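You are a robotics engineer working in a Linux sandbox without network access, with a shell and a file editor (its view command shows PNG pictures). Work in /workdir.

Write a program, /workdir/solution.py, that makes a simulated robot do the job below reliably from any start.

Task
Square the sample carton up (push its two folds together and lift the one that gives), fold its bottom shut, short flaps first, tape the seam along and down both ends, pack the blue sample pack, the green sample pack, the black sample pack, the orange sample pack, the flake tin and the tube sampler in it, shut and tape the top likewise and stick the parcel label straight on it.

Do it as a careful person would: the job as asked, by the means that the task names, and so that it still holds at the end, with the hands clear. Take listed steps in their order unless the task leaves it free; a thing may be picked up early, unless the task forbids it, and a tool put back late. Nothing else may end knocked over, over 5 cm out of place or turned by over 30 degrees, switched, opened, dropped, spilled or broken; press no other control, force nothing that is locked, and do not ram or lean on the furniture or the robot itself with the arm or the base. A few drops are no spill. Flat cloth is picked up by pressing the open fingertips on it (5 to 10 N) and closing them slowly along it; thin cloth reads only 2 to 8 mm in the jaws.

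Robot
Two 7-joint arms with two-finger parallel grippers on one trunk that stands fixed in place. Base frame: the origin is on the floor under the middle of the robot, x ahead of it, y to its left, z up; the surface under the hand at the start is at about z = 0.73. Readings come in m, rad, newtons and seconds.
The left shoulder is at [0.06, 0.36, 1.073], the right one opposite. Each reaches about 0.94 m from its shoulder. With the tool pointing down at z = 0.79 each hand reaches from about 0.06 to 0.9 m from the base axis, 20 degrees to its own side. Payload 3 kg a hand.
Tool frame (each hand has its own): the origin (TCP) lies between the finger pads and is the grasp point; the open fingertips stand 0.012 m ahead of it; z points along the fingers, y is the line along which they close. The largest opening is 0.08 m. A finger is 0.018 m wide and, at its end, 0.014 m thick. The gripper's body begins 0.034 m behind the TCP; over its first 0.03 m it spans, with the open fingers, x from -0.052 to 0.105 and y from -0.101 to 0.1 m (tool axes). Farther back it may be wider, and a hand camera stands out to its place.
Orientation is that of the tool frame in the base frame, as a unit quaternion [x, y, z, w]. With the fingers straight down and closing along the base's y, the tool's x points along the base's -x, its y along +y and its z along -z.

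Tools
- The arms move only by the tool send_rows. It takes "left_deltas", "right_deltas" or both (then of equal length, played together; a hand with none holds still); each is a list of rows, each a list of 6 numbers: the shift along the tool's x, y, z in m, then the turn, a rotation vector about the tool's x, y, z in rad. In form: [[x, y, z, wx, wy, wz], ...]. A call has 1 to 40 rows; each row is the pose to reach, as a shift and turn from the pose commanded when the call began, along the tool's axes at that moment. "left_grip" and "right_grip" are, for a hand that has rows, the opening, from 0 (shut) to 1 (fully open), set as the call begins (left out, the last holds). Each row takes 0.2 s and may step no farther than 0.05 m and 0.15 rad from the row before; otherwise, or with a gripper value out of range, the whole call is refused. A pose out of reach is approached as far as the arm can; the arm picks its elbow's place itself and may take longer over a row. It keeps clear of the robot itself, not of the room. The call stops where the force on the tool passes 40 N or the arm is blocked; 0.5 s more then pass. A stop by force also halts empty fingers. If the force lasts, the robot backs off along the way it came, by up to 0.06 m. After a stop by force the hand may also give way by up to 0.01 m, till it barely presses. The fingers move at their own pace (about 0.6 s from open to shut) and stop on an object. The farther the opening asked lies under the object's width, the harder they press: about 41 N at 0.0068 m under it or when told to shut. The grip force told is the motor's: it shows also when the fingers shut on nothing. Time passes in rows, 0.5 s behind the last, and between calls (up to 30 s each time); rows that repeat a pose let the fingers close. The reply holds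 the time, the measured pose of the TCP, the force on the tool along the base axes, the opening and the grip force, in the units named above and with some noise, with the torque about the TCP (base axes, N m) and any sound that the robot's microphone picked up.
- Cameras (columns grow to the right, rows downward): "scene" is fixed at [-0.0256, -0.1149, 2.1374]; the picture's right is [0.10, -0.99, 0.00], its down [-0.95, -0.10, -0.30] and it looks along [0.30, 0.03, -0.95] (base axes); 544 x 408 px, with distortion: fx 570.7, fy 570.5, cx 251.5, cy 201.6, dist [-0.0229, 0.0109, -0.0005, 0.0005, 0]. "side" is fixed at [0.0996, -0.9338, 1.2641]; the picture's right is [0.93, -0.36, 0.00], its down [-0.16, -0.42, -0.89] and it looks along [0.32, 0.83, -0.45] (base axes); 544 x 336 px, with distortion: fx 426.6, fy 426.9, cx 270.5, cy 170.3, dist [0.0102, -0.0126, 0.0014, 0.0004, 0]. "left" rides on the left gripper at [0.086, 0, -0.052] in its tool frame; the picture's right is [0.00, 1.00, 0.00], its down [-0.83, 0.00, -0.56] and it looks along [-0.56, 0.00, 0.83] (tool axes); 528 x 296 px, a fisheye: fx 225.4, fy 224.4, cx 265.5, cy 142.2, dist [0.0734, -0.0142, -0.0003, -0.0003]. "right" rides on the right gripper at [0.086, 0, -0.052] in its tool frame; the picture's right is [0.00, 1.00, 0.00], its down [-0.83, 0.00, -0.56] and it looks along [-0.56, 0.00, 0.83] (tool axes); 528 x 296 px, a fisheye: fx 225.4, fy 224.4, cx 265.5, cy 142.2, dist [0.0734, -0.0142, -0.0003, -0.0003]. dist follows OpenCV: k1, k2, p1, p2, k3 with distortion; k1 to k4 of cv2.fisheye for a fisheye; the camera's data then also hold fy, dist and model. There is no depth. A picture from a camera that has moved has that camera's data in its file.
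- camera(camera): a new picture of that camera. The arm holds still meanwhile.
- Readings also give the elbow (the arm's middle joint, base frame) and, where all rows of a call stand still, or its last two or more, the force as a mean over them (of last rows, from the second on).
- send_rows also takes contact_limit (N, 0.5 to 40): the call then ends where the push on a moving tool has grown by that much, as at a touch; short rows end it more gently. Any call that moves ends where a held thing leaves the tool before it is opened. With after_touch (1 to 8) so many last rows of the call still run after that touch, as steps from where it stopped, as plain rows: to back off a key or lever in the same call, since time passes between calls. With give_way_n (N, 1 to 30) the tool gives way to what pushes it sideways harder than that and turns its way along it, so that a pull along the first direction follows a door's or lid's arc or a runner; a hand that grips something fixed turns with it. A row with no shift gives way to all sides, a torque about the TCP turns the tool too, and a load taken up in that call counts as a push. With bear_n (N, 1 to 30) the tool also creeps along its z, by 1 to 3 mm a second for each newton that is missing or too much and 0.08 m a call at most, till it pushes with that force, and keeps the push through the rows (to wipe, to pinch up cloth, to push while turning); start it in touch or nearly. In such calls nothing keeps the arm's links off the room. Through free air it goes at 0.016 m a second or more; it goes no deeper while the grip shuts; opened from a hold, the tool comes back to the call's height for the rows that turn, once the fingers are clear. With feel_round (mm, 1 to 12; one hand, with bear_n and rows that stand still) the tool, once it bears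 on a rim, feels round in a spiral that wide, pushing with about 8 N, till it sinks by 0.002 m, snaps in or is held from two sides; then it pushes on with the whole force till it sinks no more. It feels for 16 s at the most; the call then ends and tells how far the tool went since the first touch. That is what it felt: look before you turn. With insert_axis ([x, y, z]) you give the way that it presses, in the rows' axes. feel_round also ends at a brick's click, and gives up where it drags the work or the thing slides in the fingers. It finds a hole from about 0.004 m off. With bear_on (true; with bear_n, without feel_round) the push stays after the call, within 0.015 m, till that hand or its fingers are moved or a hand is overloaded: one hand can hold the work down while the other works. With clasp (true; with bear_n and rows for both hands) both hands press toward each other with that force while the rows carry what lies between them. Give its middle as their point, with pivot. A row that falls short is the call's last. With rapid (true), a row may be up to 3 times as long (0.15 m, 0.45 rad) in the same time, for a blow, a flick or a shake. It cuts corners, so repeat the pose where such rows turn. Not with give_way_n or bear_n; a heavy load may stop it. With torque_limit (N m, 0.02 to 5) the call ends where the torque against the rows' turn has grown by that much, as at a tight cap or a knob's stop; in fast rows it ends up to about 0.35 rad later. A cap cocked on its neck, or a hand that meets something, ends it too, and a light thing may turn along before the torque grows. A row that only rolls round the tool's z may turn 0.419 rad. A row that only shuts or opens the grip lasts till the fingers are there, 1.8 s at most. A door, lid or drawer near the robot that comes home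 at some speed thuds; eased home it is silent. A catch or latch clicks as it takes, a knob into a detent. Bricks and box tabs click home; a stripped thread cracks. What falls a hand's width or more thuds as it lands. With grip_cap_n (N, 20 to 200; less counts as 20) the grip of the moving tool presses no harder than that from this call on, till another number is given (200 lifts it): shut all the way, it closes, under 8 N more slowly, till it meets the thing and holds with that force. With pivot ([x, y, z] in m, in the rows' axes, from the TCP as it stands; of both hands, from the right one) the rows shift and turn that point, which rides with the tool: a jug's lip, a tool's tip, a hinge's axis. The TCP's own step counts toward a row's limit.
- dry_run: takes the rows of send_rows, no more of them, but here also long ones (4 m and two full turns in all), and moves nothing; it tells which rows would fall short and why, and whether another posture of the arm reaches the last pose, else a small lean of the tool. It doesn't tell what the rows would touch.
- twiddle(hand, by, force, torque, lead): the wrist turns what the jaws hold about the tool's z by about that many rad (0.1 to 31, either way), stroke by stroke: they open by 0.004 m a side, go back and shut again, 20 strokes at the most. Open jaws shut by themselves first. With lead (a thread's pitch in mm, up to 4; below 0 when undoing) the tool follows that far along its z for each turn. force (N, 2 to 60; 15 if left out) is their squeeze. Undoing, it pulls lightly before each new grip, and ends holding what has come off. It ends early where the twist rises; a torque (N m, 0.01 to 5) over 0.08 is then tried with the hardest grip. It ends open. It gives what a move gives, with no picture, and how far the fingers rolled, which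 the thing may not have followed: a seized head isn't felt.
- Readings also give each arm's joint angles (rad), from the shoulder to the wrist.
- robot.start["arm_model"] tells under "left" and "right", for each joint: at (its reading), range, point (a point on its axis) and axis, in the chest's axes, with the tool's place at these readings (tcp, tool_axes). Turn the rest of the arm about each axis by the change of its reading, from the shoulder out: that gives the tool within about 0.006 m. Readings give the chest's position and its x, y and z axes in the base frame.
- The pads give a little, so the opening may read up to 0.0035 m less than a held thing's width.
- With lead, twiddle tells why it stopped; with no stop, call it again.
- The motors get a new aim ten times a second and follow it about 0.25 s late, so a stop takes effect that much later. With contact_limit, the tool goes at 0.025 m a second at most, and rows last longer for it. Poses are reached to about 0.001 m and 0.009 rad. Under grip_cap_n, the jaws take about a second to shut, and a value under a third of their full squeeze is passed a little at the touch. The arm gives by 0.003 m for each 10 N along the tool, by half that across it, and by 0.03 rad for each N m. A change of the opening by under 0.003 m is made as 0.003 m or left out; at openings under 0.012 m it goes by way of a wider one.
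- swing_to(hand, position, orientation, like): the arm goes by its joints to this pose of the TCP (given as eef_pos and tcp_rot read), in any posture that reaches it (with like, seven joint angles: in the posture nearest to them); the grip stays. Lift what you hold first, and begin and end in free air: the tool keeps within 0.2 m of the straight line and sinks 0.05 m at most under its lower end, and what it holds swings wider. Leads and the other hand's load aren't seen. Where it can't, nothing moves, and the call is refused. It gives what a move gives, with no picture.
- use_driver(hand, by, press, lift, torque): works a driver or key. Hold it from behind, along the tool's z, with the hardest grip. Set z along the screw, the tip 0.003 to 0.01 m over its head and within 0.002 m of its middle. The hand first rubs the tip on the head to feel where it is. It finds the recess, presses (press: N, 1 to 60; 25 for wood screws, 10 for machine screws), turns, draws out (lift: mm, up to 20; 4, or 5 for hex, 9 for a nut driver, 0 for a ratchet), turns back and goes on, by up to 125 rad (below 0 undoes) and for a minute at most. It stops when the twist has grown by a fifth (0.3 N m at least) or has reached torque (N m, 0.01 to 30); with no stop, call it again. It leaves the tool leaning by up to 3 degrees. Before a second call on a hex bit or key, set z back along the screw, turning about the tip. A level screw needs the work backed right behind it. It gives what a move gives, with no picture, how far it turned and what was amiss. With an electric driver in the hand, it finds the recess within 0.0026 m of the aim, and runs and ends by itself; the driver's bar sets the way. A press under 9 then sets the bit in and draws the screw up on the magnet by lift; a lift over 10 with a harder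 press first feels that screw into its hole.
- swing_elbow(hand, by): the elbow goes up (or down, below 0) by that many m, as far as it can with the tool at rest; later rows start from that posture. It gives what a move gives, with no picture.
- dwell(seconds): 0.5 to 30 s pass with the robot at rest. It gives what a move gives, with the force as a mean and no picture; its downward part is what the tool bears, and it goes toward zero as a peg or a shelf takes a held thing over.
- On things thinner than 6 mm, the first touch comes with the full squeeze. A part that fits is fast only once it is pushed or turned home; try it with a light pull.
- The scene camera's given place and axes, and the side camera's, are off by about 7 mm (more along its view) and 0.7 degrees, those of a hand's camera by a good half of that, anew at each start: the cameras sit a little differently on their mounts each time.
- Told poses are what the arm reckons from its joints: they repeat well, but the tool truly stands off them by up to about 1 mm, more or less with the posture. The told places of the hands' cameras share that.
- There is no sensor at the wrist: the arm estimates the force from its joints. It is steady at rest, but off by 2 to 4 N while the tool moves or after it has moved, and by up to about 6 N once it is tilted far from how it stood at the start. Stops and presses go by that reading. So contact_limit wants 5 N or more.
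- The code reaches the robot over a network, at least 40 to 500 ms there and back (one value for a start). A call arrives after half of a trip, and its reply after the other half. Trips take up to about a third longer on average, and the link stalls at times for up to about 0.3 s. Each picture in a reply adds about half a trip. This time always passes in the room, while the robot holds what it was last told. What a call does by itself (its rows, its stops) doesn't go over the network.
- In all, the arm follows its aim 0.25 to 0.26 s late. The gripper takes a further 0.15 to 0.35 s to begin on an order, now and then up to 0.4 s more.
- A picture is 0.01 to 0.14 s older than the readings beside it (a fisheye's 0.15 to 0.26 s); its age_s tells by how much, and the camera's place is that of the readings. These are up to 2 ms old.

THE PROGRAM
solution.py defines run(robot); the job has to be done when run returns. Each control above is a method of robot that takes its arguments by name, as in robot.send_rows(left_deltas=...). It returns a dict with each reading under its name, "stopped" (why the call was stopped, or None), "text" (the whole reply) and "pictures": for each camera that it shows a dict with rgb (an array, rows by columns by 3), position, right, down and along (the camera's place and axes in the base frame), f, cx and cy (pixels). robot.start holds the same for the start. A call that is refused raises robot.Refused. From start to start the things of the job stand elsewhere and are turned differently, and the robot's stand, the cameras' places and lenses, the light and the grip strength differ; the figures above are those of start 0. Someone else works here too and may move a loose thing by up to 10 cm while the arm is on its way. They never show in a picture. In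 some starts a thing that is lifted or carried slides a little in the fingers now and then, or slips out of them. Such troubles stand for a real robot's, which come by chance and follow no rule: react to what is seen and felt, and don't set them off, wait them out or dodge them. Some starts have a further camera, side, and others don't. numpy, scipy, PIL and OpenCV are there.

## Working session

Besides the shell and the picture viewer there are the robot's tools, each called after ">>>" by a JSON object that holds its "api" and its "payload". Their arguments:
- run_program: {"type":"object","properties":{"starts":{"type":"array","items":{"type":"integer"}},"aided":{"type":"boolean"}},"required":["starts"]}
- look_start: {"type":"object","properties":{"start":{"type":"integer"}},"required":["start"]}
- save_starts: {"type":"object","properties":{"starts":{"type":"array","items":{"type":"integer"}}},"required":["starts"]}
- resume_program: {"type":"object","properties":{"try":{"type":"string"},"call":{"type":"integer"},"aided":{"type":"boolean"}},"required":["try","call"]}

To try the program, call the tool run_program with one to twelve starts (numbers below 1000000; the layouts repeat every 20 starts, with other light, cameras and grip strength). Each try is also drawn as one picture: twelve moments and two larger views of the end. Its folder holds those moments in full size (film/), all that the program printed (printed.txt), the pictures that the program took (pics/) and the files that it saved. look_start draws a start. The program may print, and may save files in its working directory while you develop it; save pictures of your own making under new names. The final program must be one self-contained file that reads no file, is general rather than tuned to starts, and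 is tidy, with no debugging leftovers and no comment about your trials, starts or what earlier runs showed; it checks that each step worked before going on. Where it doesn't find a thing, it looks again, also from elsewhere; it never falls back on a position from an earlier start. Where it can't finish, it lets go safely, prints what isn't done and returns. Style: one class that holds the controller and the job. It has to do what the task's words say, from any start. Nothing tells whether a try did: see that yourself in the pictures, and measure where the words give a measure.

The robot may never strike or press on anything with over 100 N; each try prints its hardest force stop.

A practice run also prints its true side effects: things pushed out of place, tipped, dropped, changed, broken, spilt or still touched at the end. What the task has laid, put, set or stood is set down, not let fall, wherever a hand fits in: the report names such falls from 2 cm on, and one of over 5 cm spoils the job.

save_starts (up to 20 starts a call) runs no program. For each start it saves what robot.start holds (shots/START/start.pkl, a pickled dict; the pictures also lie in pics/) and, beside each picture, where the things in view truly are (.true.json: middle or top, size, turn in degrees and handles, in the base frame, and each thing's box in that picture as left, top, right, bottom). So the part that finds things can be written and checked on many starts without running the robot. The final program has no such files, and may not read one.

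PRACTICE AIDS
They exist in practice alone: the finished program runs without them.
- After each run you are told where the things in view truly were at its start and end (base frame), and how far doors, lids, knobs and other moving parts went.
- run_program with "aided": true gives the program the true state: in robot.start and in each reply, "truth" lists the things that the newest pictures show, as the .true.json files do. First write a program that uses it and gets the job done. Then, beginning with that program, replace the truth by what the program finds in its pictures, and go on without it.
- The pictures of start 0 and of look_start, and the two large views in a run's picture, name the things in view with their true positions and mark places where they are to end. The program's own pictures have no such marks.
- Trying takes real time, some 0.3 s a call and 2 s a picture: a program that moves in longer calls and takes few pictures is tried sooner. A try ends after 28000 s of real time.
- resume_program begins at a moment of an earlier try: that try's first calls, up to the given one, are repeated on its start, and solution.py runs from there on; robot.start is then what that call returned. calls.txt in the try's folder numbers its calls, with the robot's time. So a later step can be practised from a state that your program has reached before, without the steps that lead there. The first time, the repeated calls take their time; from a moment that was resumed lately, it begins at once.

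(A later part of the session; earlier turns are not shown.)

```bash
cd /workdir; cat src/p4c* src/p6*; cat dev/harness.py; cp -r src dev/src_c22
```

```text
    # ------------------------------------------------------------------ packing

    def see_goods(self, index):
        """Look for the goods that are still to be packed: on the board, and the next one also toward the carton."""
        self.goods = {}
        for attempt in range(6):
            around, distance = self.places['board'] - Y * 0.07 * attempt, 0.33 + 0.02 * attempt
            views = self.look({'left': vec(*around[:2], TABLE)}, (110, 145, 180), -30, distance)
            for item in GOODS[index:index + 1] if attempt else GOODS[index:][::-1]:
                self.goods[item[0]] = self.find_goods(views, item, around, 0.75 * distance)
            if self.goods[GOODS[index][0]] is not None:
                return
        self.stowed[GOODS[index][0]] += 1
        raise RuntimeError(f'the {GOODS[index][0]} was not found outside the carton')

    def finger_rooms(self, index):
        """For each shift of one of the goods: how far it and the fingers beside it would stay from the others and the board."""
        name, (length, width, _), *_ = GOODS[index]
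        x, y, yaw, level = self.goods[name]
        outline = [*product(np.linspace(-0.44, 0.44, 7) * length, (-0.38 * width, 0.38 * width), [0]),
                   *product((-0.012, 0.012), np.linspace(-1, 1, 9) * (width / 2 + 0.023), [0])]
        blocks = [level_block(*self.goods[other], size) for other, size, *_ in GOODS[index + 1:] if self.goods[other] is not None]
        points = vec(x, y, level + 0.008) + outline @ spin(Z, -yaw) + GOODS_SHIFTS[:, None]
        return distances(points, np.array([*blocks, level_block(*self.places['board'], TABLE, BOARD)])).min(1)

    def draw_goods(self, hand, top, shift):
        """Press lightly on the top of one of the goods and draw it aside."""
        self.move({hand: [shifted(top, Z * 0.018)]}, 0.014, 0.03, rest=2)
        self.move({hand: [top]}, step=0.002, contact_limit=5)
        self.shift(hand, Z * -0.0012)
        self.shift(hand, shift, step=0.004, rest=1)
        self.shift(hand, Z * 0.06, step=0.02)

    def grip_gently(self, hand, width, press):
        """The goods crush in a full grip, or when the jaws meet them at speed: close on them in small steps."""
        for spare in (0.0064, 0.0032, 0):
            self.squeeze(hand, width - press + spare)
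        return self.reading[hand + '_grip_force'] > 1.5

    def take_goods(self, index):
        """Look at one of the goods from over it, take it and lift it."""
        def grip(hand, turn, *heights):
            x, y, yaw, level = self.goods[name]
            return {hand: raised(hand, gripping(vec(x, y, level + size[2] - BITE), heading(yaw + turn)), *heights)}

        name, size, *_, press = item = GOODS[index]
        for _ in range(7):
            if self.goods.get(name) is None:
                self.see_goods(index)
            known = self.goods[name]
            turns = sorted((0, 180), key=lambda turn: abs(wrap(known[2] + turn - 135)))
            hand, turn = self.rank(lambda *variant: grip(*variant, 0.13, 0, 0.22), product(HANDS, turns), 0.3)[0]
            self.approach(grip(hand, turn, 0.13, 0, 0.22), 0.08)
            place = self.goods[name] = self.find_goods([self.picture(hand)], item, known, 0.12)
            if place is None:
                continue
            place[2] = known[2] + wrap(place[2] - known[2], 180)
            if np.linalg.norm(place[:2] - known[:2]) > 0.025 or abs(place[2] - known[2]) > 15:
                continue
            rooms = self.finger_rooms(index)
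            if rooms[0] < 0.001:
                shift = GOODS_SHIFTS[np.minimum(rooms, 0.005).argmax()]
                self.draw_goods(hand, *grip(hand, turn, BITE)[hand], shift)
                place[:2] += shift[:2]
                continue
            way, self.goods[name] = grip(hand, turn, 0.032, 0, 0.022, 0.1, 0.22)[hand], None
            self.move({hand: way[:1]}, size[1] + 0.018, 0.03, rest=1)
            self.move({hand: way[1:2]}, step=0.005, contact_limit=8)
            if self.aim[hand][0][2] < way[1][0][2] + 0.006 and self.grip_gently(hand, size[1], press):
                self.held[hand], self.way_back = name, way[:0:-1]
                del self.stowed[name]
                self.move({hand: way[2:3]}, step=0.008)
                self.move({hand: way[3:]}, step=0.03)
                return
            self.squeeze(hand, size[1] + 0.018)
            self.move({hand: way[2:4]})
        raise RuntimeError(f'the {name} could not be taken')

    def over_stack(self, index):
        """Bring a hand over a stack and make sure of the carton's place. Gives that hand and its way down."""
        def build(hand, side):
            return {hand: packing_way(self.carton, index, side)}

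        sides = sorted((1, -1), key=lambda side: -side * heading(self.carton[2])[0])
        hand, side = self.rank(build, product(self.held or HANDS, sides), 0.3)[0]
        self.approach(build(hand, side))
        self.carton = self.former = self.confirm_carton([hand])
        return hand, build(hand, side)[hand]

    def pack(self, index):
        """Put one of the goods on its stack, at a place where the flaps do not hang over the other goods."""
        if not self.held:
            self.slide_for(packing_stages, OPEN_HOLDS, self.off_goods)
            self.take_goods(index)
        hand, way = self.over_stack(index)
        self.move({hand: way[1:2]}, step=0.03, rest=1)
        self.move({hand: way[2:]}, step=0.005, contact_limit=7)
        self.note('short', self.pose(hand)[0] - way[-1][0])
        self.stowed[self.held[hand]] += 1
        self.release(hand, GOODS[index][1][1] + 0.013)
        self.move({hand: way[2::-1]}, step=0.025)

    def is_packed(self, index):
        """Look into the carton for one of the goods."""
        if self.held:
            return False
        self.over_stack(index)
        return self.find_goods(self.views, GOODS[index], self.carton, 0.075, TABLE + 2 * CARD + PACK[2] * (index // 2)) is not None

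    # ------------------------------------------------------------------ labelling

    def choose_roll(self):
        """How far the hand that pinches the label is rolled, for its wrist to stay within reach."""
        self.wrist_roll, = self.rank(partial(label_pinch, self.places['label']), zip(LABEL_ROLLS), 0.4)[0]
        return self.wrist_roll

    def take_label(self):
        """Look at the label on its feeder, pinch its free end and peel it off."""
        for attempt in range(3):
            around = vec(*self.places['label'][:2], TABLE + FEEDER)
            place = self.find_label(self.look({'right': around}, (270, 225, 180), -25, 0.22 + 0.08 * attempt), around, 0.12)
            if place is not None:
                break
        else:
            raise RuntimeError('the label was not found')
        self.places['label'] = place
        plan = label_pinch(place, self.choose_roll())
        self.approach(plan, 0.04)
        self.move(portion(plan, 1, 2), step=0.02, rest=1)
        self.move(portion(plan, 2, 3), step=0.008, rest=1)
        self.move(portion(plan, 3, 4), step=0.005, rest=1)
        self.held['right'], self.way_back = 'label', plan['right'][:2:-1]
        with suppress(RuntimeError):
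            self.squeeze('right', 0)
        self.move(portion(plan, 4), 0, 0.008)
        if self.find_label([self.picture('right')], place, 0.03) is not None:
            self.held.clear()
            raise RuntimeError('the label was not caught')

    def lay_label(self):
        """Set the label's hanging end on the carton's top beside the seam, and lay the rest down after it."""
        if not self.held:
            self.slide_for(partial(label_stages, self.choose_roll()), TOP_HOLDS)
            self.take_label()
        self.see_carton()
        plan = self.begin(partial(label_arc, self.carton, self.wrist_roll), LAYS)
        self.confirm_carton(['right'])
        self.move(portion(plan, 1, 2), step=0.02, rest=5)
        self.move(portion(plan, 2, 3), step=0.005, rest=2)
        self.move(portion(plan, 3, -1), step=0.008)
        self.move(portion(plan, -1), step=0.002, contact_limit=6)
        self.release('right', 0.014)
        self.shift('right', self.aim['right'][1][:, 2] * -0.07, step=0.006)
        self.see_carton()

    def label_on_carton(self):
        """Place and turn of the label in the last views of the carton, or None."""
        return self.find_label(self.views, self.carton, 0.09, LOW_RIM + CARD, self.carton[2])

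    def press_label(self):
        """Press the label down from end to end with the fingertips."""
        def build(hand, turn):
            ways = [pressing(vec(x, y, TABLE + LOW_RIM + CARD) + heading(yaw) * ahead, heading(yaw + turn), 0, 1) for ahead in (0.04, 0, -0.04)]
            return {hand: [ways[0][0]] + [way[1] for way in ways]}

        place = self.label_on_carton()
        if place is None:
            raise RuntimeError('the label was not found on the carton')
        x, y, yaw = place
        (hand, way), = self.begin(build, product(HANDS[::-1], (180, 0)), 0.035).items()
        for pose in way[1:]:
            self.move({hand: [shifted(pose, Z * 0.03), pose]}, step=0.02)
            self.bear(hand, 8)
            self.shift(hand, Z * 0.035, step=0.01)
        self.see_carton()

    def is_labelled(self):
        place = self.label_on_carton()
        return place is not None and abs(wrap(place[2] - self.carton[2], 180)) < 6

    # ------------------------------------------------------------------ the job

    def steps(self):
        """Each step of the job: its name, how it is done, and how to tell that it worked."""
        def flaps_between(flaps, low, high):
            return lambda: low < self.carton[flaps].min() and self.carton[flaps].max() < high

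        return [
            ('finding the things', self.survey, lambda: self.carton is not None),
            ('squaring the carton up', self.square_up, lambda: self.carton[CORNER] > 75),
            ('standing it up', self.stand_up, lambda: len(self.carton) > RIM),
            ('spreading the long bottom flaps', self.spread_long_flaps, flaps_between(LONG, -135, -25)),
            ('folding the short bottom flaps', self.fold_short_flaps, flaps_between(SHORT, 45, 135)),
            ('folding the long bottom flaps', self.fold_long_flaps, flaps_between(LONG, 25, 135)),
            ('taping the bottom', self.tape_seam, self.is_taped),
            ('turning the carton over', self.turn_over, lambda: self.carton[RIM] < WALL + FLAP / 2),
            ('spreading the long top flaps', self.spread_long_flaps, flaps_between(LONG, -135, -25)),
            ('spreading the short top flaps', self.spread_short_flaps, flaps_between(SHORT, -135, -25)),
            *((f'packing the {name}', partial(self.pack, index), partial(self.is_packed, index)) for index, (name, *_) in enumerate(GOODS)),
            ('shutting the top', self.fold_top, flaps_between(LONG, 25, 135)),
            ('taping the top', self.tape_seam, self.is_taped),
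            ('laying the label on', self.lay_label, lambda: self.label_on_carton() is not None),
            ('pressing the label down straight', self.press_label, self.is_labelled)]

    def back_off(self):
        """Bring the hands clear, one after the other lest they lift the carton, and put the gun back. An idle hand opens."""
        self.aim = {hand: self.pose(hand) for hand in HANDS}
        for hand, pose in list(self.aim.items()):
            away = unit((pose[0] - self.aim[OTHER[hand]][0]) * (1, 1, 0)) * 0.008 - pose[1][:, 2] * 0.015
            with suppress(*self.troubles):
                self.move({hand: raised(hand, shifted(pose, away), 0, 0.06)}, None if hand in self.held else min(self.opening(hand) + 0.015, 0.08), 0.01)
        for action in (*[self.put_gun_back] * 3, *(partial(self.park, hand) for hand in HANDS)):
            with suppress(*self.troubles):
                action()

    def let_go(self):
        """Set down what a hand still holds where it was taken."""
        for hand in [hand for hand, thing in self.held.items() if thing != 'gun']:
            self.move(portion(self.approach({hand: self.way_back}), 1), step=0.005, contact_limit=7)
            self.release(hand, min(self.opening(hand) + 0.015, 0.08))

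    def attempt(self, name, step, worked):
        """Do a step till it has worked. After a trouble, back off and look at the carton anew."""
        for _ in range(6):
            troubled = False
            try:
                if 'gun' in self.held.values():
                    self.put_gun_back()
                step()
            except self.troubles as trouble:
                print(f'Trouble in {name}: {trouble}')
                self.note('TROUBLE', name, trouble)
                troubled = True
                self.back_off()
            with suppress(*self.troubles):
                if troubled and self.carton is not None:
                    self.see_carton()
                if worked():
                    return True
        return False

    def run(self):
        steps = self.steps()
        while steps and self.attempt(*steps[0]):
            del steps[0]
        with suppress(*self.troubles):
            self.let_go()
        self.back_off()
        print('Not done: ' + ', '.join(name for name, *_ in steps) if steps else 'The parcel is packed, taped and labelled.')


import base64, os, sys, pickle, time, traceback
np.set_printoptions(precision=4, suppress=True, linewidth=220)


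class Dev(Packer):
    count = 0
    tries = 2

    def attempt(self, name, step, worked):
        def checked():
            ok = worked()
            if not ok:
                self.note('NOT WORKED', name); Dev.misses = getattr(Dev, 'misses', 0) + 1
                if Dev.misses > MAXFAIL: raise SystemExit('too many misses')
            return ok
        return Packer.attempt(self, name, step, checked)

    def back_off(self):
        Dev.fails = getattr(Dev, 'fails', 0) + 1
        if Dev.fails > MAXFAIL: raise SystemExit('too many troubles')
        Packer.back_off(self)

    split = 0

    def move(self, plan, grip=None, step=0.045, turn=0.14, rest=0, **options):
        if not self.split or options or step > 0.0085:
            return Packer.move(self, plan, grip, step, turn, rest, **options)
        rows = filled({hand: [self.aim[hand], *way] + [way[-1]] * rest for hand, way in plan.items()}, step, turn)
        for first in range(0, len(rows[next(iter(plan))]), self.split):
            Packer.move(self, portion(rows, first, first + self.split), grip, step * 1.01, turn * 1.01)

    def note(self, *items):
        with open('log.txt', 'a') as f:
            print(*[round(float(i), 3) if isinstance(i, (float, np.floating)) else i for i in items], file=f)

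    def call(self, control, **a):
        before = {h: (self.joints(h), self.aim[h]) for h in HANDS}
        try:
            reply = Packer.call(self, control, **a)
        except self.robot.Refused as e:
            self.note('   REFUSED', control, e)
            raise
        self.count += 1
        if control == 'send_rows' and not reply['stopped']:
            for h in HANDS:
                if len(a.get(h + '_deltas', [])) > 3: pickle.dump((h, *before[h], a[h + '_deltas'], self.joints(h)), open('ik.pkl', 'ab'))
        f, names = sys._getframe(1), []
        while f and f.f_code.co_name not in ('run', 'attempt') and len(names) < 3:
            if f.f_code.co_name not in ('move', 'shift', '<listcomp>'): names.append(f.f_code.co_name)
            f = f.f_back
        odd = [l for l in reply.get('text', '').split('\n') if l and not l.startswith(('t:', 'left_', 'right_', 'chest', 'taken', 'right joints', 'left joints', 'truth', 'stops so far'))]
        hands = [h for h in HANDS if h + '_deltas' in a or a.get('hand') == h or abs(self.force(h)).max() > 8]
        self.note('#%d %.0fs %s %s' % (self.count, self.reading['t'], '<'.join(names), a.get('camera', '')),
                  *['%s p%s F%s o%.4f' % (h[0], self.pose(h)[0].round(4), self.force(h).round(1), self.opening(h)) + (' g%.0f M%s' % (self.reading[h + '_grip_force'], (vec(*self.reading[h + '_moment']) @ self.pose(h)[1]).round(2)) if self.held.get(h) == 'gun' else '') for h in hands], ' / '.join(odd)[:260])
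        if control == 'camera':
            self.shots = getattr(self, 'shots', []) + [dict(n=self.count, name=a['camera'], pic=reply['pictures'][a['camera']], opening={h: self.opening(h) for h in HANDS},
                                                            truth=reply.get('truth'), mount=dict(self.mount), hue=dict(self.table_hue))]
            pickle.dump(self.shots[-1], open('shot%03d.pkl' % self.count, 'wb')); self.shots = []
        T = {t['name']: t for t in reply.get('truth') or []}
        old = getattr(self, 'ang', None); old = old if isinstance(old, dict) else {}
        ang = {''.join(w[0].upper() if w in ('bottom', 'top') else w[0] for w in n.split()[2:4]): round(t['now']) for n, t in sorted(T.items()) if 'now' in t and 'carton' in n}
        if 'sample carton' in T: ang['c'] = '%s,%s,%s' % (T['sample carton']['centre'], T['sample carton']['yaw'], T['sample carton']['tilt'])
        if 'sample carton inside' in T: ang['in'] = T['sample carton inside']['top']
        for n, t in T.items():
            if 'gun' in n and self.held.get('right') == 'gun' and control == 'camera': ang['gun'] = '%s,%s,%s,inhand%s' % (t['centre'], t['yaw'], t['tilt'], ((vec(*t['handles'][0]) - self.pose('right')[0]) @ self.pose('right')[1]).round(4))
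        for t in reply.get('truth') or []:
            if t['name'] in ('sample pack', 'flake tin', 'tube sampler') and self.goods and (names[:1] == ['squeeze'] or names[:1] == ['bear']):
                rim, al, ac = self.carton_axes(); d = vec(*t['centre']) - rim
                if np.hypot(*d[:2]) < 0.14: ang['%s%d%+d' % (t['name'][-4:], round((d[2] + 0.086) / 0.023), np.sign(d @ al))] = '%.3f,%.3f,%.3f,y%.0f,t%d' % (d @ al, d @ ac, t['centre'][2], wrap(t['yaw'] - self.carton[2], 180), t['tilt'])
            if t['name'] == 'parcel label' and t['centre'][1] > -0.45: ang['label'] = '%s,%s,%s' % (t['centre'], t['yaw'], t['tilt'])
        new = {k: v for k, v in ang.items() if old.get(k) != v and k != 'bw'}
        if new: self.note('      T', *['%s=%s' % (k, str(v).replace(' ', '')) for k, v in new.items()])
        self.ang = {**old, **ang}
        return reply


def run(robot):
    job = Dev(robot) if STATE is None else Dev.__new__(Dev)
    if STATE is not None:
        job.__dict__.update(pickle.loads(base64.b64decode(STATE)))
        job.robot = robot
        d = job.__dict__
        if 'standing' in d:
            d['carton'] = d['former'] = np.r_[d.pop('standing'), d['rim_height']]; d.pop('radii', None)
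        if abs(robot.start['t'] - job.reading['t']) > 3:
            job.reading.update(robot.start); job.aim = {h: job.pose(h) for h in HANDS}
        job.troubles = (RuntimeError, ValueError, robot.Refused); d["stowed"] = Counter(d.get("stowed", ()))
        for k, v in dict(goods={}, held={}, untaped=set(LEGS), sounds='', views=None, alarmed=False, strength=22, gun_out=False, stowed=Counter()).items(): d.setdefault(k, v)
    def save():
        state = {k: v for k, v in job.__dict__.items() if k not in ('robot', 'troubles', 'views')}
        state['reading'] = {k: v for k, v in job.reading.items() if k not in ('pictures', 'truth')}
        pickle.dump(state, open('state%03d.pkl' % job.count, 'wb'))

    todo = []
    for name in STEPS:
        if name[0].isdigit():
            a, _, b = name.rstrip('()').partition('-'); todo += list(range(int(a), int(b or a) + 1))
        else: todo.append(name)
    for name in todo:
        t0 = time.process_time(); ok = True
        title = '%d %s' % (name, job.steps()[name][0]) if isinstance(name, int) else name[:40].replace('\n', ' ')
        job.note('==== ' + title)
        try:
            if isinstance(name, int): ok = job.attempt(*job.steps()[name])
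            else: exec(name if name.startswith('job') else 'job.' + name, dict(globals(), job=job))
        except BaseException:
            e = sys.exc_info(); print('CRASH', repr(e[1]), [(f.name, f.lineno) for f in traceback.extract_tb(e[2])][1:]); job.note('FAILED', repr(e[1])); ok = False
        save()
        job.note('==== end', title, ok, 'call', job.count, 'cpu', time.process_time() - t0)
        if not ok: print('FAILED', title, 'call', job.count); break
    else: print('done: call', job.count, 't=%.0f' % job.reading['t'])
```

```bash
cd /workdir; cat /tmp/f.py; grep -n "" runs/086_start127/log.txt | sed -n '/standing it up/,$p' | head -50 | cut -c1-330
```

```text
import sys,glob; sys.argv=['x']
exec(open('/workdir/dev/sim.py').read())
class P(Packer):
    def note(s,*a): print('   ',*a)
def load(d,n,st=None):
    shot=pickle.load(open(f'/workdir/runs/{d}/shot%03d.pkl'%int(n),'rb')); s=P(Bot(0)); s.mount=shot['mount']; s.table_hue=shot['hue']
    h=shot['name']; s.reading[h+'_opening']=shot['opening'][h]; s.reading[h+'_grip_force']=0
    return s,s.read_picture(h,shot['pic']),shot
if __name__=='__main__':
  for d in ('084_start118','083_start44','080_start45','084_start102','084_start108'):
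    log=open(f'/workdir/runs/{d}/log.txt').read()
    ns=re.findall(r'#(\d+) \d+s picture<look<see_gun',log)[:2]+re.findall(r'#(\d+) \d+s picture<see_gun',log)[-1:]
    for n in ns:
        s,v,shot=load(d,n); t=[t for t in shot['truth'] or [] if 'gun' in t['name']]
        print(d,n,[(x['handles'],x['yaw'],x['tilt']) for x in t])
        eye=v['position']; print('  ->',s.find_upturned_gun([v],eye+X*0.15,0.35))
117:==== 2 standing it up
118:rank ('right', 0, 1) [1. 1. 1. 1.]
119:places 314 [ 0.443   0.0178 20.    ] 0.62
120:rank ('right', 0, 1, 180) [1.     1.     1.     0.6856]
121:#58 120s glide<park<approach  l p[0.4201 0.4987 1.1001] F[-0.1  1.7 -1.4] o0.0800 
122:#59 123s glide<approach<begin  r p[0.3384 0.0645 1.0103] F[-0.5 -1.1  1. ] o0.0322 right hand out of reach, approached as far as the arm can: row 11 (row 11: the arm would meet the other arm; short by 0.012 m and 0.087 rad)
123:TROUBLE standing it up a pose was out of reach
124:#60 126s back_off<back_off  l p[0.4221 0.5076 1.1752] F[-0.7  2.1 -0.1] o0.0800 
125:#61 128s back_off<back_off  r p[0.3365 0.065  1.0114] F[-0.4 -0.6  1.5] o0.0470 right hand out of reach, approached as far as the arm can: row 1 (row 1: the arm would meet the other arm; short by 0.005 m and 0.0 rad)
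126:#62 129s back_off<back_off  r p[0.3365 0.065  1.0113] F[-0.6 -0.8  1.6] o0.0470 right hand out of reach, approached as far as the arm can: row 1 (row 1: the arm would meet the other arm; short by 0.012 m and 0.0 rad)
127:#63 130s glide<park<back_off  l p[0.4199 0.5008 1.1   ] F[-0.7  0.6 -0.4] o0.0800 
128:#64 131s glide<rise<park  r p[0.3361 0.0644 1.0799] F[-1.1 -0.4  0.4] o0.0470 
129:#65 135s glide<park<back_off  r p[ 0.4186 -0.5002  1.0997] F[-0.1 -0.3 -0.6] o0.0470 
130:elbow [[ 0.621 -0.815 -0.826  2.478 -0.576  1.332  0.138]] [[-0.0464 -0.5483 -0.2917  2.5111 -0.1576  1.1661 -0.2289]]
131:#66 136s lift_elbows<glide<park  r p[ 0.4186 -0.4998  1.0998] F[ 0.5 -0.1 -0.2] o0.0470 
132:elbow [ 0.023 -0.562 -0.351  2.512 -0.195  1.171 -0.199]
133:rank (120,) [ 1.      1.      1.     -1.4969]
134:#67 139s glide<approach<begin  l p[0.3898 0.1311 1.0754] F[-0.8  0.9  0.2] o0.0800 r p[ 0.3896 -0.0882  1.0738] F[ 0.5  0.7 -0.8] o0.0800 
135:#68 139s picture<look<see_carton left 
136:#69 139s picture<look<see_carton right 
137:carton [  0.4522   0.0177 238.5533  92.5795] 0.729
138:NOT WORKED standing it up
139:rank ('right', 0, 1) [1. 1. 1. 1.]
140:places 314 [ 0.443   0.0178 20.    ] 0.62
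141:rank ('right', 0, 1, 180) [1.     1.     1.     0.6854]
142:#70 147s glide<park<approach  l p[0.422  0.499  1.0989] F[-1.   0.7 -1.3] o0.0800 
143:#71 150s glide<approach<begin  r p[0.3396 0.0649 1.0107] F[-0.5 -0.7  2.3] o0.0322 right hand out of reach, approached as far as the arm can: row 11 (row 11: the arm would meet the other arm; short by 0.01 m and 0.07 rad)
144:TROUBLE standing it up a pose was out of reach
145:#72 153s back_off<back_off  l p[0.4229 0.5078 1.1737] F[-0.5  0.5 -0.1] o0.0800 
146:#73 154s back_off<back_off  r p[0.3396 0.0642 1.0108] F[-0.5 -1.   2.4] o0.0472 right hand out of reach, approached as far as the arm can: row 1 (row 1: the arm would meet the other arm; short by 0.007 m and 0.0 rad)
147:#74 155s back_off<back_off  r p[0.3396 0.0642 1.0108] F[-0.5 -1.   2.4] o0.0472 right hand out of reach, approached as far as the arm can: row 1 (row 1: the arm would meet the other arm; short by 0.014 m and 0.0 rad)
148:#75 156s glide<park<back_off  l p[0.4197 0.5008 1.0999] F[ 0.5  0.  -0.9] o0.0800 
149:#76 157s glide<rise<park  r p[0.3395 0.0645 1.0801] F[ 0.2 -1.3  0.7] o0.0472 
150:#77 161s glide<park<back_off  r p[ 0.4191 -0.5007  1.099 ] F[ 1.1 -0.1 -0.9] o0.0472 
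151:elbow [[ 0.323 -0.646 -0.607  2.501 -0.37   1.218 -0.054]] [[-0.1176 -0.5374 -0.2302  2.5133 -0.1211  1.1567 -0.2696]]
152:#78 162s lift_elbows<glide<park  r p[ 0.4191 -0.5008  1.0995] F[ 0.8 -0.6 -0.5] o0.0472 
153:elbow [-0.073 -0.545 -0.269  2.515 -0.152  1.157 -0.246]
154:rank (120,) [ 1.      1.      1.     -1.4969]
155:#79 166s glide<approach<begin  l p[0.3924 0.1298 1.0748] F[-0.3  0.8  1. ] o0.0800 r p[ 0.392  -0.0885  1.0771] F[ 0.  -0.7 -1.2] o0.0800 
156:#80 166s picture<look<see_carton left 
157:#81 166s picture<look<see_carton right 
158:carton [  0.4524   0.0178 238.4956  92.5955] 0.712
159:NOT WORKED standing it up
160:rank ('right', 0, 1) [1. 1. 1. 1.]
161:places 314 [ 0.443   0.0178 20.    ] 0.62
162:rank ('right', 0, 1, 180) [1.     1.     1.     0.6854]
163:#82 173s glide<park<approach  l p[0.42   0.5002 1.0993] F[-1.9  0.6 -2.1] o0.0800 
164:#83 176s glide<approach<begin  r p[0.3396 0.0656 1.0122] F[-0.7  0.8  0.6] o0.0314 right hand out of reach, approached as far as the arm can: row 11 (row 11: the arm would meet the other arm; short by 0.01 m and 0.07 rad)
165:TROUBLE standing it up a pose was out of reach
166:#84 180s back_off<back_off  l p[0.4206 0.5086 1.1745] F[0.1 0.2 0.5] o0.0800 
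```

```bash
cd /workdir; sed -n '/==== 18/,$p' runs/086_start132/log.txt | head -70 | cut -c1-260
```

```text
==== 18 laying the label on
rank (15,) [0.8621 0.9793 0.686  0.1405]
places 481 [ 0.4754 -0.0509 30.3745] 1.15
rank (270,) [1. 1. 1.]
#451 1072s glide<rise<park  l p[0.4124 0.0578 1.0805] F[-1.3  0.3  3.8] o0.0799 
#452 1076s glide<park<approach  l p[0.4187 0.5007 1.0984] F[ 0.6 -3.   3. ] o0.0799 
#453 1081s glide<approach<begin  r p[ 0.5038 -0.4773  0.9386] F[ 0.   2.  -0.4] o0.0799 
#454 1081s picture<look<take_label right 
label [ 0.5134 -0.4516 -4.1448] 0.914 0.986
rank (15,) [0.8461 0.8924 0.5993 0.1277]
#455 1083s glide<approach<take_label  r p[ 0.4471 -0.4992  0.8947] F[ 1.  -0.5 -0.8] o0.0400 
#456 1085s take_label<lay_label  r p[ 0.4507 -0.451   0.8408] F[ 1.   0.6 -0.5] o0.0400 
#457 1087s take_label<lay_label  r p[ 0.4714 -0.4528  0.8118] F[ 0.9 -0.1 -0.8] o0.0400 
#458 1089s take_label<lay_label  r p[ 0.4761 -0.4526  0.832 ] F[-0.4 -0.6 -3.6] o0.0400 
#459 1092s squeeze<take_label<lay_label  r p[ 0.4741 -0.4527  0.8316] F[-3.3  0.2 -1. ] o0.0003 
      T pack0+1=0.054,0.001,0.749,y1,t0 pack0-1=-0.038,0.003,0.749,y-0,t0 pack1+1=0.055,-0.002,0.772,y1,t0 pack1-1=-0.039,-0.000,0.772,y-0,t0  tin2+1=0.044,0.001,0.795,y1,t0 pler2-1=-0.038,0.000,0.800,y-0,t0
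#460 1097s take_label<lay_label  r p[ 0.5096 -0.4541  0.9837] F[ 0.4  0.4 -1.1] o0.0003 
#461 1097s picture<take_label<lay_label right 
label [ 0.4858 -0.4622 45.0547] 0.117 0.015
rank (120,) [1. 1. 1. 1.]
#462 1101s glide<approach<begin  l p[0.4127 0.0574 1.0441] F[ 0.3 -1.   1.6] o0.0799 
#463 1101s picture<look<see_carton left 
carton [ 0.4755 -0.0503 30.4544 89.7785 97.0806 90.     90.     90.      0.104 ] 0.701
rank (-1, -1) [1.     1.     0.5621 0.3049]
#464 1102s glide<rise<park  l p[0.4124 0.0586 1.0801] F[-2.2  0.8  0.7] o0.0799 
#465 1106s glide<park<approach  l p[0.4205 0.5    1.1014] F[-1.2 -1.5  0.9] o0.0799 
#466 1109s glide<approach<begin  r p[ 0.52   -0.0725  1.0387] F[ 1.2 -0.6 -2.5] o0.0003 
      T label=[0.533,-0.067,0.992],-59.0,73
#467 1109s picture<confirm_carton<lay_label right 
      T label=[0.532,-0.068,0.992],-59.0,75
carton [ 0.4755 -0.0501 30.4374 87.0077 97.0806 90.     90.     90.      0.104 ] 0.37
carton [ 0.4817 -0.0455 29.7879 94.101  97.0806 93.0223 92.1431 91.8492  0.104 ] 0.683
#468 1113s lay_label  r p[ 0.5218 -0.0742  0.9615] F[ 1.4  0.3 -0.1] o0.0003 
      T label=[0.534,-0.069,0.914],-60.0,75
#469 1115s lay_label  r p[ 0.5217 -0.074   0.9389] F[-0.3  1.8  0.1] o0.0003 
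      T label=[0.534,-0.069,0.892],-60.0,75
#470 1118s lay_label  r p[ 0.4728 -0.1027  0.8769] F[ 0.9 -0.5 -0.3] o0.0003 
      T c=[0.437,0.019,0.782],30.0,90 in=[0.478,-0.051,0.738] label=[0.509,-0.084,0.86],-60.0,21
#471 1120s lay_label  r p[ 0.4721 -0.1034  0.8652] F[ 1.3 -1.9 -1.4] o0.0003 
      T label=[0.509,-0.083,0.854],-60.0,3
#472 1123s squeeze<release<lay_label  r p[ 0.472  -0.1034  0.8655] F[ 2.4  0.5 -1.8] o0.0143 
      T pack0+1=0.055,-0.001,0.749,y2,t0 pack0-1=-0.038,0.002,0.749,y-0,t0 pack1-1=-0.039,-0.001,0.771,y-0,t0  tin2+1=0.045,0.001,0.795,y1,t0 pler2-1=-0.039,-0.000,0.799,y-0,t0 label=[0.512,-0.088,0.854],-67.0,17
#473 1126s lay_label  r p[ 0.4618 -0.1307  0.9285] F[ 0.2  1.5 -2.6] o0.0143 
      T label=[0.479,-0.123,0.884],-62.0,61
rank (120,) [ 1.      1.      1.     -1.4969]
#474 1130s glide<approach<begin  l p[0.4113 0.0589 1.046 ] F[-3.1  1.4  1.1] o0.0799 r p[ 0.4118 -0.16    1.0464] F[ 0.  -0.2 -1.7] o0.0799 
      T label=[0.459,-0.174,1.0],-19.0,89
elbow [[-0.045 -0.475  0.539  2.553  0.274  1.018 -0.75 ]] [[ 0.2309 -0.4239  0.2776  2.5605  0.1279  0.9922 -0.6323]]
#475 1132s lift_elbows<glide<approach  r p[ 0.4118 -0.1606  1.046 ] F[-0.5  2.  -0.2] o0.0799 
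      T label=[0.457,-0.171,0.999],19.0,90
elbow [ 0.154 -0.433  0.349  2.56   0.166  0.998 -0.661]
#476 1132s picture<look<see_carton left 
      T label=[0.457,-0.17,0.999],26.0,90
#477 1132s picture<look<see_carton right 
      T label=[0.456,-0.169,0.999],36.0,90
carton [  0.4762  -0.0512  30.3139  90.2494 100.3825  90.      90.      90.       0.104 ] 0.662
label [ 0.5641 -0.0749  5.5638] 0.173 0.103
NOT WORKED laying the label on
rank (15,) [0.8461 0.8924 0.5993 0.1277]
places 481 [ 0.4762 -0.0512 30.3139] 1.15
rank (270,) [1. 1. 1.]
#478 1134s glide<rise<park  l p[0.4112 0.0593 1.0802] F[-3.  -0.4  2.2] o0.0799 
      T label=[0.454,-0.168,0.999],58.0,90
#479 1138s glide<park<approach  l p[0.4193 0.5004 1.1009] F[-1.6  0.9  1.4] o0.0799 
      T label=[0.455,-0.17,0.999],33.0,90
#480 1143s glide<approach<begin  r p[ 0.514  -0.4729  0.9375] F[-0.5  1.4 -0.7] o0.0799 
#481 1143s picture<look<take_label right 
label [ 0.5484 -0.5501 -4.055 ] 0.211 0.38
rank (270,) [1. 1. 1.]
#482 1145s glide<approach<begin  r p[ 0.5127 -0.4604  1.0176] F[ 1.6  1.  -2.9] o0.0799 
```

```bash
cd /workdir; sed -n 1,200p dev/sim.py | head -120; ls runs/086_start127 | head -30; grep -n "would meet" runs/0[78]*/log.txt | cut -c1-250 | grep -v 086_start127 | head -20
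```

```text
# offline kinematic stand-in: python3 dev/sim.py [-v] [-s a-b] layout...   (layouts >= 100 are random)
import sys,pickle,os,time
os.environ['OMP_NUM_THREADS']=os.environ['OPENBLAS_NUM_THREADS']='1'
exec(compile(''.join(open('/workdir/src/'+f).read() for f in sorted(os.listdir('/workdir/src')) if f.endswith('.py')),'src','exec'))
np.set_printoptions(precision=3,suppress=True,linewidth=220)
NAMES=['g0','g1','g2']+['h%d'%i for i in range(len(HAND_BALLS)-3)]+['a%d'%i for i in range(len(ARM_BALLS))]+['upper','elbow']
L=pickle.load(open('/workdir/dev/L.pkl','rb'))
def layout(k):
    if k<100: return L[k%20]['carton'].copy(),{n:v.copy() for n,v in L[k%20]['places'].items()}
    r=np.random.default_rng(k); u=r.uniform
    x,y=u(0.38,0.65),u(-0.05,0.12); b=vec(x+u(-0.01,0.01),y+u(0.245,0.265),u(-4,4))
    grip=vec(max(x+u(-0.09,0.02),0.305),y+u(-0.39,-0.355),0); gy=u(-10,10); disc=grip+spin(Z,gy)@(DISC-(0.044,0,0))
    c=vec(x+u(-0.02,0.04),y,-90+u(-13,15),2)
    if k%10==4: c=vec(x+0.08,y-0.12,-180+u(-5,5),2)
    return c,dict(board=b,gun=vec(*disc[:2],gy),label=vec(x+u(0,0.05),min(y+u(-0.535,-0.505),grip[1]-0.13),u(-7,5)),leaflet=vec(b[0]+u(0.21,0.245),y+u(-0.05,0.11),u(-10,12)))
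class Refused(Exception): pass
class Bot:
    Refused=Refused
    def __init__(s,k): s.start=pickle.load(open(f'/workdir/shots/{k%20}/start.pkl','rb'))
class Sim(Packer):
    verbose=False
    def setup(s,k):
        s.true_carton,s.true=layout(k); s.q={h:s.joints(h) for h in HANDS}; s.cmd={h:s.pose(h) for h in HANDS}; s.worst={}; s.events=[]; s.secs=0
        b=s.true['board']; R=spin(Z,wrap(b[2],180))
        s.true_goods={n[0]:np.r_[(vec(*b[:2],0)+R@(dx,dy,0))[:2],yaw+wrap(b[2],180),TABLE+BOARD[2]] for n,(dx,dy,yaw) in zip(GOODS,((-0.131,-0.052,90),(-0.043,-0.052,90),(0.045,-0.052,90),(0.133,-0.052,90),(-0.08,0.07,0),(0.07,0.07,0)))}
    def where(s):
        f,n=sys._getframe(1),[]
        while f and f.f_code.co_name not in('attempt','main'):
            if f.f_code.co_name not in('move','shift','<listcomp>','call','check','where','note','rank','<lambda>','<dictcomp>','set'): n.append(f.f_code.co_name)
            f=f.f_back
        return '<'.join(n[:3])
    def note(s,*it):
        if it[0]=='rank' and s.where().split('<')[0]!='best' and it[2][0]<0.25: s.events.append('rank %.2f %s'%(it[2][0],s.where()))
        if it[0]=='pitch': s.events.append('pitch %.0f %.0f'%it[1:])
        if it[0]=='places': s.events.append('%s %s %.2f'%('place' if it[3]>0.35 else 'LOW place',it[2],it[3])) if it[3]<0.63 else 0
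        if it[0]=='TROUBLE': s.events.append('TROUBLE %s'%it[2])
        if s.verbose: print('    ',*it)
    def check(s):
        b={h:s.balls(h,s.q[h][None])[0] for h in HANDS}
        g=np.linalg.norm(b['left'][:,None]-b['right'][None],axis=2)-s.radii('right')-s.radii('left')[:,None]; i,j=np.unravel_index(g.argmin(),g.shape)
        found=[('arms',g.min(),NAMES[i]+'-'+NAMES[j])]
        for h in HANDS:
            lo,hi=s.arms[h]['range'].T; sl=np.minimum(s.q[h]-lo,hi-s.q[h]); sl[[0,1,2,4,5,6]]=1; found.append(('joint',sl.min()/10,h[0]+str(sl.argmin()+1)))
            things=s.things
            for n,bl in things.items():
                s.things={n:bl}; g=s.clearance(b[h])-s.radii(h); s.things=things
                if n=='table' or (n=='gun' and h=='right' and 'gun' in s.where()): g=g[6:]*0+1 if n=='gun' else np.r_[1,1,1,g[3:]]
                found.append(('thing',g.min(),h[0]+NAMES[g.argmin()]+'-'+n))
        found.append(('thing',(np.linalg.norm((b['right'][:3]-SHOULDERS['right'])[:,:2],axis=1)-SHOULDER_GIRTH-s.radii('right')[:3]).min(),'own shoulder'))
        for kind,v,t in found:
            if v<s.worst.get(kind,(9,))[0]: s.worst[kind]=(v,t,s.where())
    def set(s,h,q):
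        s.q[h]=q; at,R,_,_=s.forward(h,q[None])
        s.reading.update({h+'_joint angles':q,h+'_eef_pos':at[0],h+'_tcp_rot':Rotation.from_matrix(R[0]).as_quat()})
    def ik(s,h,p,a,q):
        lo,hi=s.arms[h]['range'].T
        for _ in range(25):
            at,R,pts,lines=s.forward(h,q[None]); e=np.r_[p-at[0],0.3*rotvec(a@R[0].T)]
            if np.linalg.norm(e)<2e-4: break
            J=np.c_[np.cross(lines[0],at[0]-pts[0]),0.3*lines[0]].T
            for _ in range(2):
                d=J.T@np.linalg.solve(J@J.T+1e-4*np.eye(6),e); J[:,(q+d<lo)|(q+d>hi)]*=1e-3
            q=np.clip(q+d*min(1,0.3/abs(d).max()),lo,hi)
        return q,np.linalg.norm(e)
    def call(s,control,**a):
        text,stopped='',None
        if control in('send_rows','dry_run'):
            hands=[h for h in HANDS if h+'_deltas' in a]; base=dict(s.cmd); q=dict(s.q)
            for i in range(len(a[hands[0]+'_deltas'])):
                for h in hands:
                    d=np.array(a[h+'_deltas'][i]); goal=(base[h][0]+base[h][1]@d[:3],base[h][1]@Rotation.from_rotvec(d[3:]).as_matrix())
                    q[h],e=s.ik(h,*goal,q[h])
                    if control=='send_rows': s.set(h,q[h]); s.cmd[h]=goal
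                    if e>0.003:
                        text='out of reach, fall short row %d'%(i+1)
                        if control=='send_rows': s.cmd[h]=s.pose(h); s.events.append('short %s %.3f %s'%(h,e,s.where()))
                if control=='send_rows':
                    s.secs+=0.2
                    if i%2==0 or i==len(a[hands[0]+'_deltas'])-1: s.check()
                if text: break
            if control=='dry_run': return dict(text=text)
            for h in hands:
                if h+'_grip' in a:
                    w=a[h+'_grip']*0.08; s.reading[h+'_opening']=w or (0.022 if 'gun' in s.where() else 0.003); s.reading[h+'_grip_force']=float(os.environ.get('G',22)) if not w else 5
            if 'contact_limit' in a and 'feel_roller' in s.where():
                stopped='the force on the tool changed'; h='right'; s.set(h,s.ik(h,s.cmd[h][0]+Z*0.022,s.cmd[h][1],s.q[h])[0]); s.cmd[h]=s.pose(h)
            if 'contact_limit' in a and 'feel_far_end' in s.where():
                stopped='the force on the tool changed'; h='right'; s.set(h,s.ik(h,s.cmd[h][0]+s.carton_axes()[1]*0.0265,s.cmd[h][1],s.q[h])[0]); s.cmd[h]=s.pose(h)
            s.sounds+='snap' if os.environ.get('NORIP') and 'roll_on_wall' in s.where() and s.pose('right')[0]@heading(s.carton[2])<s.carton[:3]*(1,1,0)@heading(s.carton[2]) else 'rip snap'
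        elif control=='swing_to':
            h=a['hand']; s.set(h,s.ik(h,vec(*a['position']),Rotation.from_quat(a['orientation']).as_matrix(),vec(*a['like']))[0]); s.cmd[h]=s.pose(h); s.check(); s.events.append(('HELD ' if h in s.held else '')+'swing '+h[0]); s.secs+=3
        elif control=='swing_elbow':
            h=a['hand']; p,R=s.pose(h); s.set(h,s.solve(h,p[None],R[None],s.q[h][None],True)[0][0]); s.check()
        if s.verbose: print('  ',control,s.where(),*[s.pose(h)[0] for h in HANDS],text)
        return dict(text=text,stopped=stopped)
    slides=0
    def work(s,works,*a,**k):
        if k.get('goal') is not None: s.slides+=1; s.events.append('place-slide')
        Packer.work(s,works,*a,**k)
    def picture(s,hand): return dict(name=hand)
    def find_flat_carton(s,*a): return s.true_carton
    def fit(s,views,measure,shape,start,*a,**k): return start.copy(),1
    def seek(s,views,measure,shape,start,*a,**k): return start.copy()
    def find_board(s,*a): return s.true['board']
    def find_leaflet(s,*a): return s.true['leaflet']
    def find_gun(s,*a): return s.places.get('gun',s.true['gun']).copy()
    def find_label(s,views,around,reach,height=FEEDER,yaw=0):
        return s.carton[:3].copy() if height!=FEEDER else None if reach<0.05 else s.true['label']
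    def find_goods(s,views,item,*a): return s.true_goods[item[0]].copy()
    def values_at(s,views,measure,points): return np.zeros(points.shape[:-1]),None
    def sees_tape(s): return 'turn_over' not in s.where()
    def back_off(s):
        if 'attempt' in sys._getframe(1).f_code.co_name and sys._getframe(1).f_locals['step']!=s.back_off: raise SystemExit
        Packer.back_off(s)
    def see_droop(s): pass
def main(k,first,last):
    s=Sim(Bot(k)); s.setup(k); out=[]; t0=time.process_time()
    for i,step in enumerate(s.steps()):
        if i>last: break
        s.worst,s.events=({},[]); s.verbose=VERBOSE and i>=first
calls.txt
film
film.png
ik.pkl
log.txt
pics
printed.txt
shot002.pkl
shot003.pkl
shot005.pkl
shot006.pkl
shot008.pkl
shot009.pkl
shot011.pkl
shot012.pkl
shot019.pkl
shot020.pkl
shot022.pkl
shot023.pkl
shot030.pkl
shot031.pkl
shot033.pkl
shot034.pkl
shot056.pkl
shot057.pkl
shot068.pkl
shot069.pkl
shot080.pkl
shot081.pkl
shot093.pkl
runs/074_start4/log.txt:99:#53 94s back_off<back_off  l p[ 0.3497 -0.1902  0.9334] F[-0.3 -1.1 -0.1] o0.0150 left hand out of reach, approached as far as the arm can: row 4 (row 4: the arm would meet the other arm; short by 0.013 m and 0.0 rad)
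runs/074_start4/log.txt:103:#55 98s glide<rise<park  l p[ 0.3499 -0.1902  1.0458] F[-1.  -0.8 -0.3] o0.0150 left hand out of reach, approached as far as the arm can: row 4 (row 4: the arm would meet the other arm; short by 0.035 m and 0.0 rad)
runs/074_start4/log.txt:133:#74 140s square_up  l p[ 0.3625 -0.1894  0.8478] F[ 0.9  2.1 23.4] o0.0000 r p[ 0.5459 -0.1844  0.9387] F[ 0.8 -0.2  0.9] o0.0640 right hand out of reach, approached as far as the arm can: row 9 (row 9: the arm would meet 
runs/074_start4/log.txt:136:#75 142s back_off<back_off  l p[ 0.36   -0.1885  0.8498] F[-1.2 -3.2  4.4] o0.0150 left hand out of reach, approached as far as the arm can: row 2 (row 2: the arm would meet the other arm; short by 0.01 m and 0.0 rad)
runs/074_start4/log.txt:211:#112 213s square_up  l p[ 0.514  -0.1566  0.7503] F[-0.3 -1.   0.3] o0.0638 r p[0.1775 0.089  0.7573] F[-0.4  0.1  1.8] o0.0000 right hand out of reach, approached as far as the arm can: row 4 (row 4: the arm would meet th
runs/076_start16/log.txt:84:#43 107s stand_up  r p[ 0.5202 -0.0149  1.053 ] F[ 0.7  0.  -0.8] o0.0032 right hand out of reach, approached as far as the arm can: row 13 (row 13: the arm would meet the other arm; short by 0.009 m and 0.07 rad)
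runs/076_start16/log.txt:89:#45 111s back_off<back_off  r p[ 0.5089 -0.0146  1.1217] F[0.3 1.9 0.5] o0.0180 right hand out of reach, approached as far as the arm can: row 7 (row 7: the arm would meet the other arm; short by 0.007 m and 0.0 rad)
runs/076_start2/log.txt:138:#67 158s approach<work_astride<fold_short_flaps  l p[ 0.2644 -0.1018  1.0722] F[ 0.7 -0.2  0.2] o0.0479 r p[0.478  0.0562 1.1172] F[0.8 1.3 0.3] o0.0479 left hand out of reach, approached as far as the arm can: row 1 (row 
runs/076_start2/log.txt:140:#68 159s back_off<back_off  l p[ 0.2645 -0.1019  1.0841] F[ 0.5 -0.4 -0.2] o0.0630 left hand out of reach, approached as far as the arm can: row 2 (row 2: the arm would meet the other arm; short by 0.011 m and 0.0 rad)
runs/076_start2/log.txt:160:#80 193s approach<work_astride<fold_short_flaps  l p[ 0.2651 -0.1137  1.0678] F[-0.4 -0.5 -1. ] o0.0479 r p[0.4285 0.0562 1.1284] F[0.7 0.  1.9] o0.0479 right hand out of reach, approached as far as the arm can: row 1 (row
runs/076_start2/log.txt:162:#81 194s back_off<back_off  l p[ 0.2647 -0.1141  1.0764] F[ 0.7 -0.4 -1.4] o0.0630 left hand out of reach, approached as far as the arm can: row 2 (row 2: the arm would meet the other arm; short by 0.014 m and 0.0 rad)
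runs/076_start2/log.txt:182:#93 232s approach<work_astride<fold_short_flaps  l p[ 0.265  -0.1157  1.0679] F[-0.1 -0.3 -1. ] o0.0479 r p[0.4278 0.0557 1.129 ] F[0.3 0.3 0. ] o0.0479 right hand out of reach, approached as far as the arm can: row 1 (row
runs/079_start1/log.txt:84:#49 86s rise<park<back_off  l p[ 0.3441 -0.0686  0.9585] F[ 0.9  0.9 -0.7] o0.0630 left hand out of reach, approached as far as the arm can: row 2 (row 2: the arm would meet the other arm; short by 0.004 m and 0.0 rad)
runs/080_start42/log.txt:397:#207 532s roll<tape_seam  l p[0.4122 0.0162 0.9285] F[-1.  -1.5 21.2] o0.0240 r p[ 0.1854 -0.1839  1.0642] F[17.4 12.8 13.9] o0.0218 g36 M[0.66 0.38 0.25] right hand out of reach, approached as far as the arm can: row 12 
runs/080_start45/log.txt:428:#240 571s back_off<back_off  l p[ 0.2955 -0.1343  0.9845] F[-0.1  0.  -0.5] o0.0394 left hand out of reach, approached as far as the arm can: row 9 (row 9: the arm would meet the other arm; short by 0.008 m and 0.0 rad)
runs/080_start45/log.txt:431:#242 576s rise<park<approach  l p[ 0.2957 -0.1353  1.0184] F[ 0.   0.6 -0.4] o0.0394 r p[0.4767 0.0301 1.0874] F[-2.8 -2.9 -8.2] o0.0221 g23 M[-0.44  0.64  0.06] left hand out of reach, approached as far as the arm can: r
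runs/080_start45/log.txt:432:#243 577s rise<park<back_off  l p[ 0.2958 -0.1353  1.0183] F[ 0.   0.6 -0.4] o0.0394 r p[0.4767 0.03   1.0874] F[-2.7 -3.  -8.2] o0.0221 g22 M[-0.44  0.63  0.07] left hand out of reach, approached as far as the arm can: r
runs/081_start40/log.txt:545:#283 602s glide<approach<take_goods  l p[0.1891 0.2056 0.9215] F[ 0.   0.6 -0.3] o0.0794 left hand out of reach, approached as far as the arm can: row 3 (row 3: the arm would meet the robot's body; short by 0.006 m and 0.
runs/081_start40/log.txt:547:#284 603s back_off<back_off  l p[0.1889 0.2056 0.9218] F[ 0.   0.4 -0.3] o0.0794 left hand out of reach, approached as far as the arm can: row 1 (row 1: the arm would meet the robot's body; short by 0.007 m and 0.0 rad)
runs/081_start40/log.txt:549:#286 606s glide<rise<park  l p[0.189  0.2056 0.9218] F[-0.3  0.4 -0.5] o0.0794 left hand out of reach, approached as far as the arm can: row 1 (row 1: the arm would meet the robot's body; short by 0.036 m and 0.0 rad)
```

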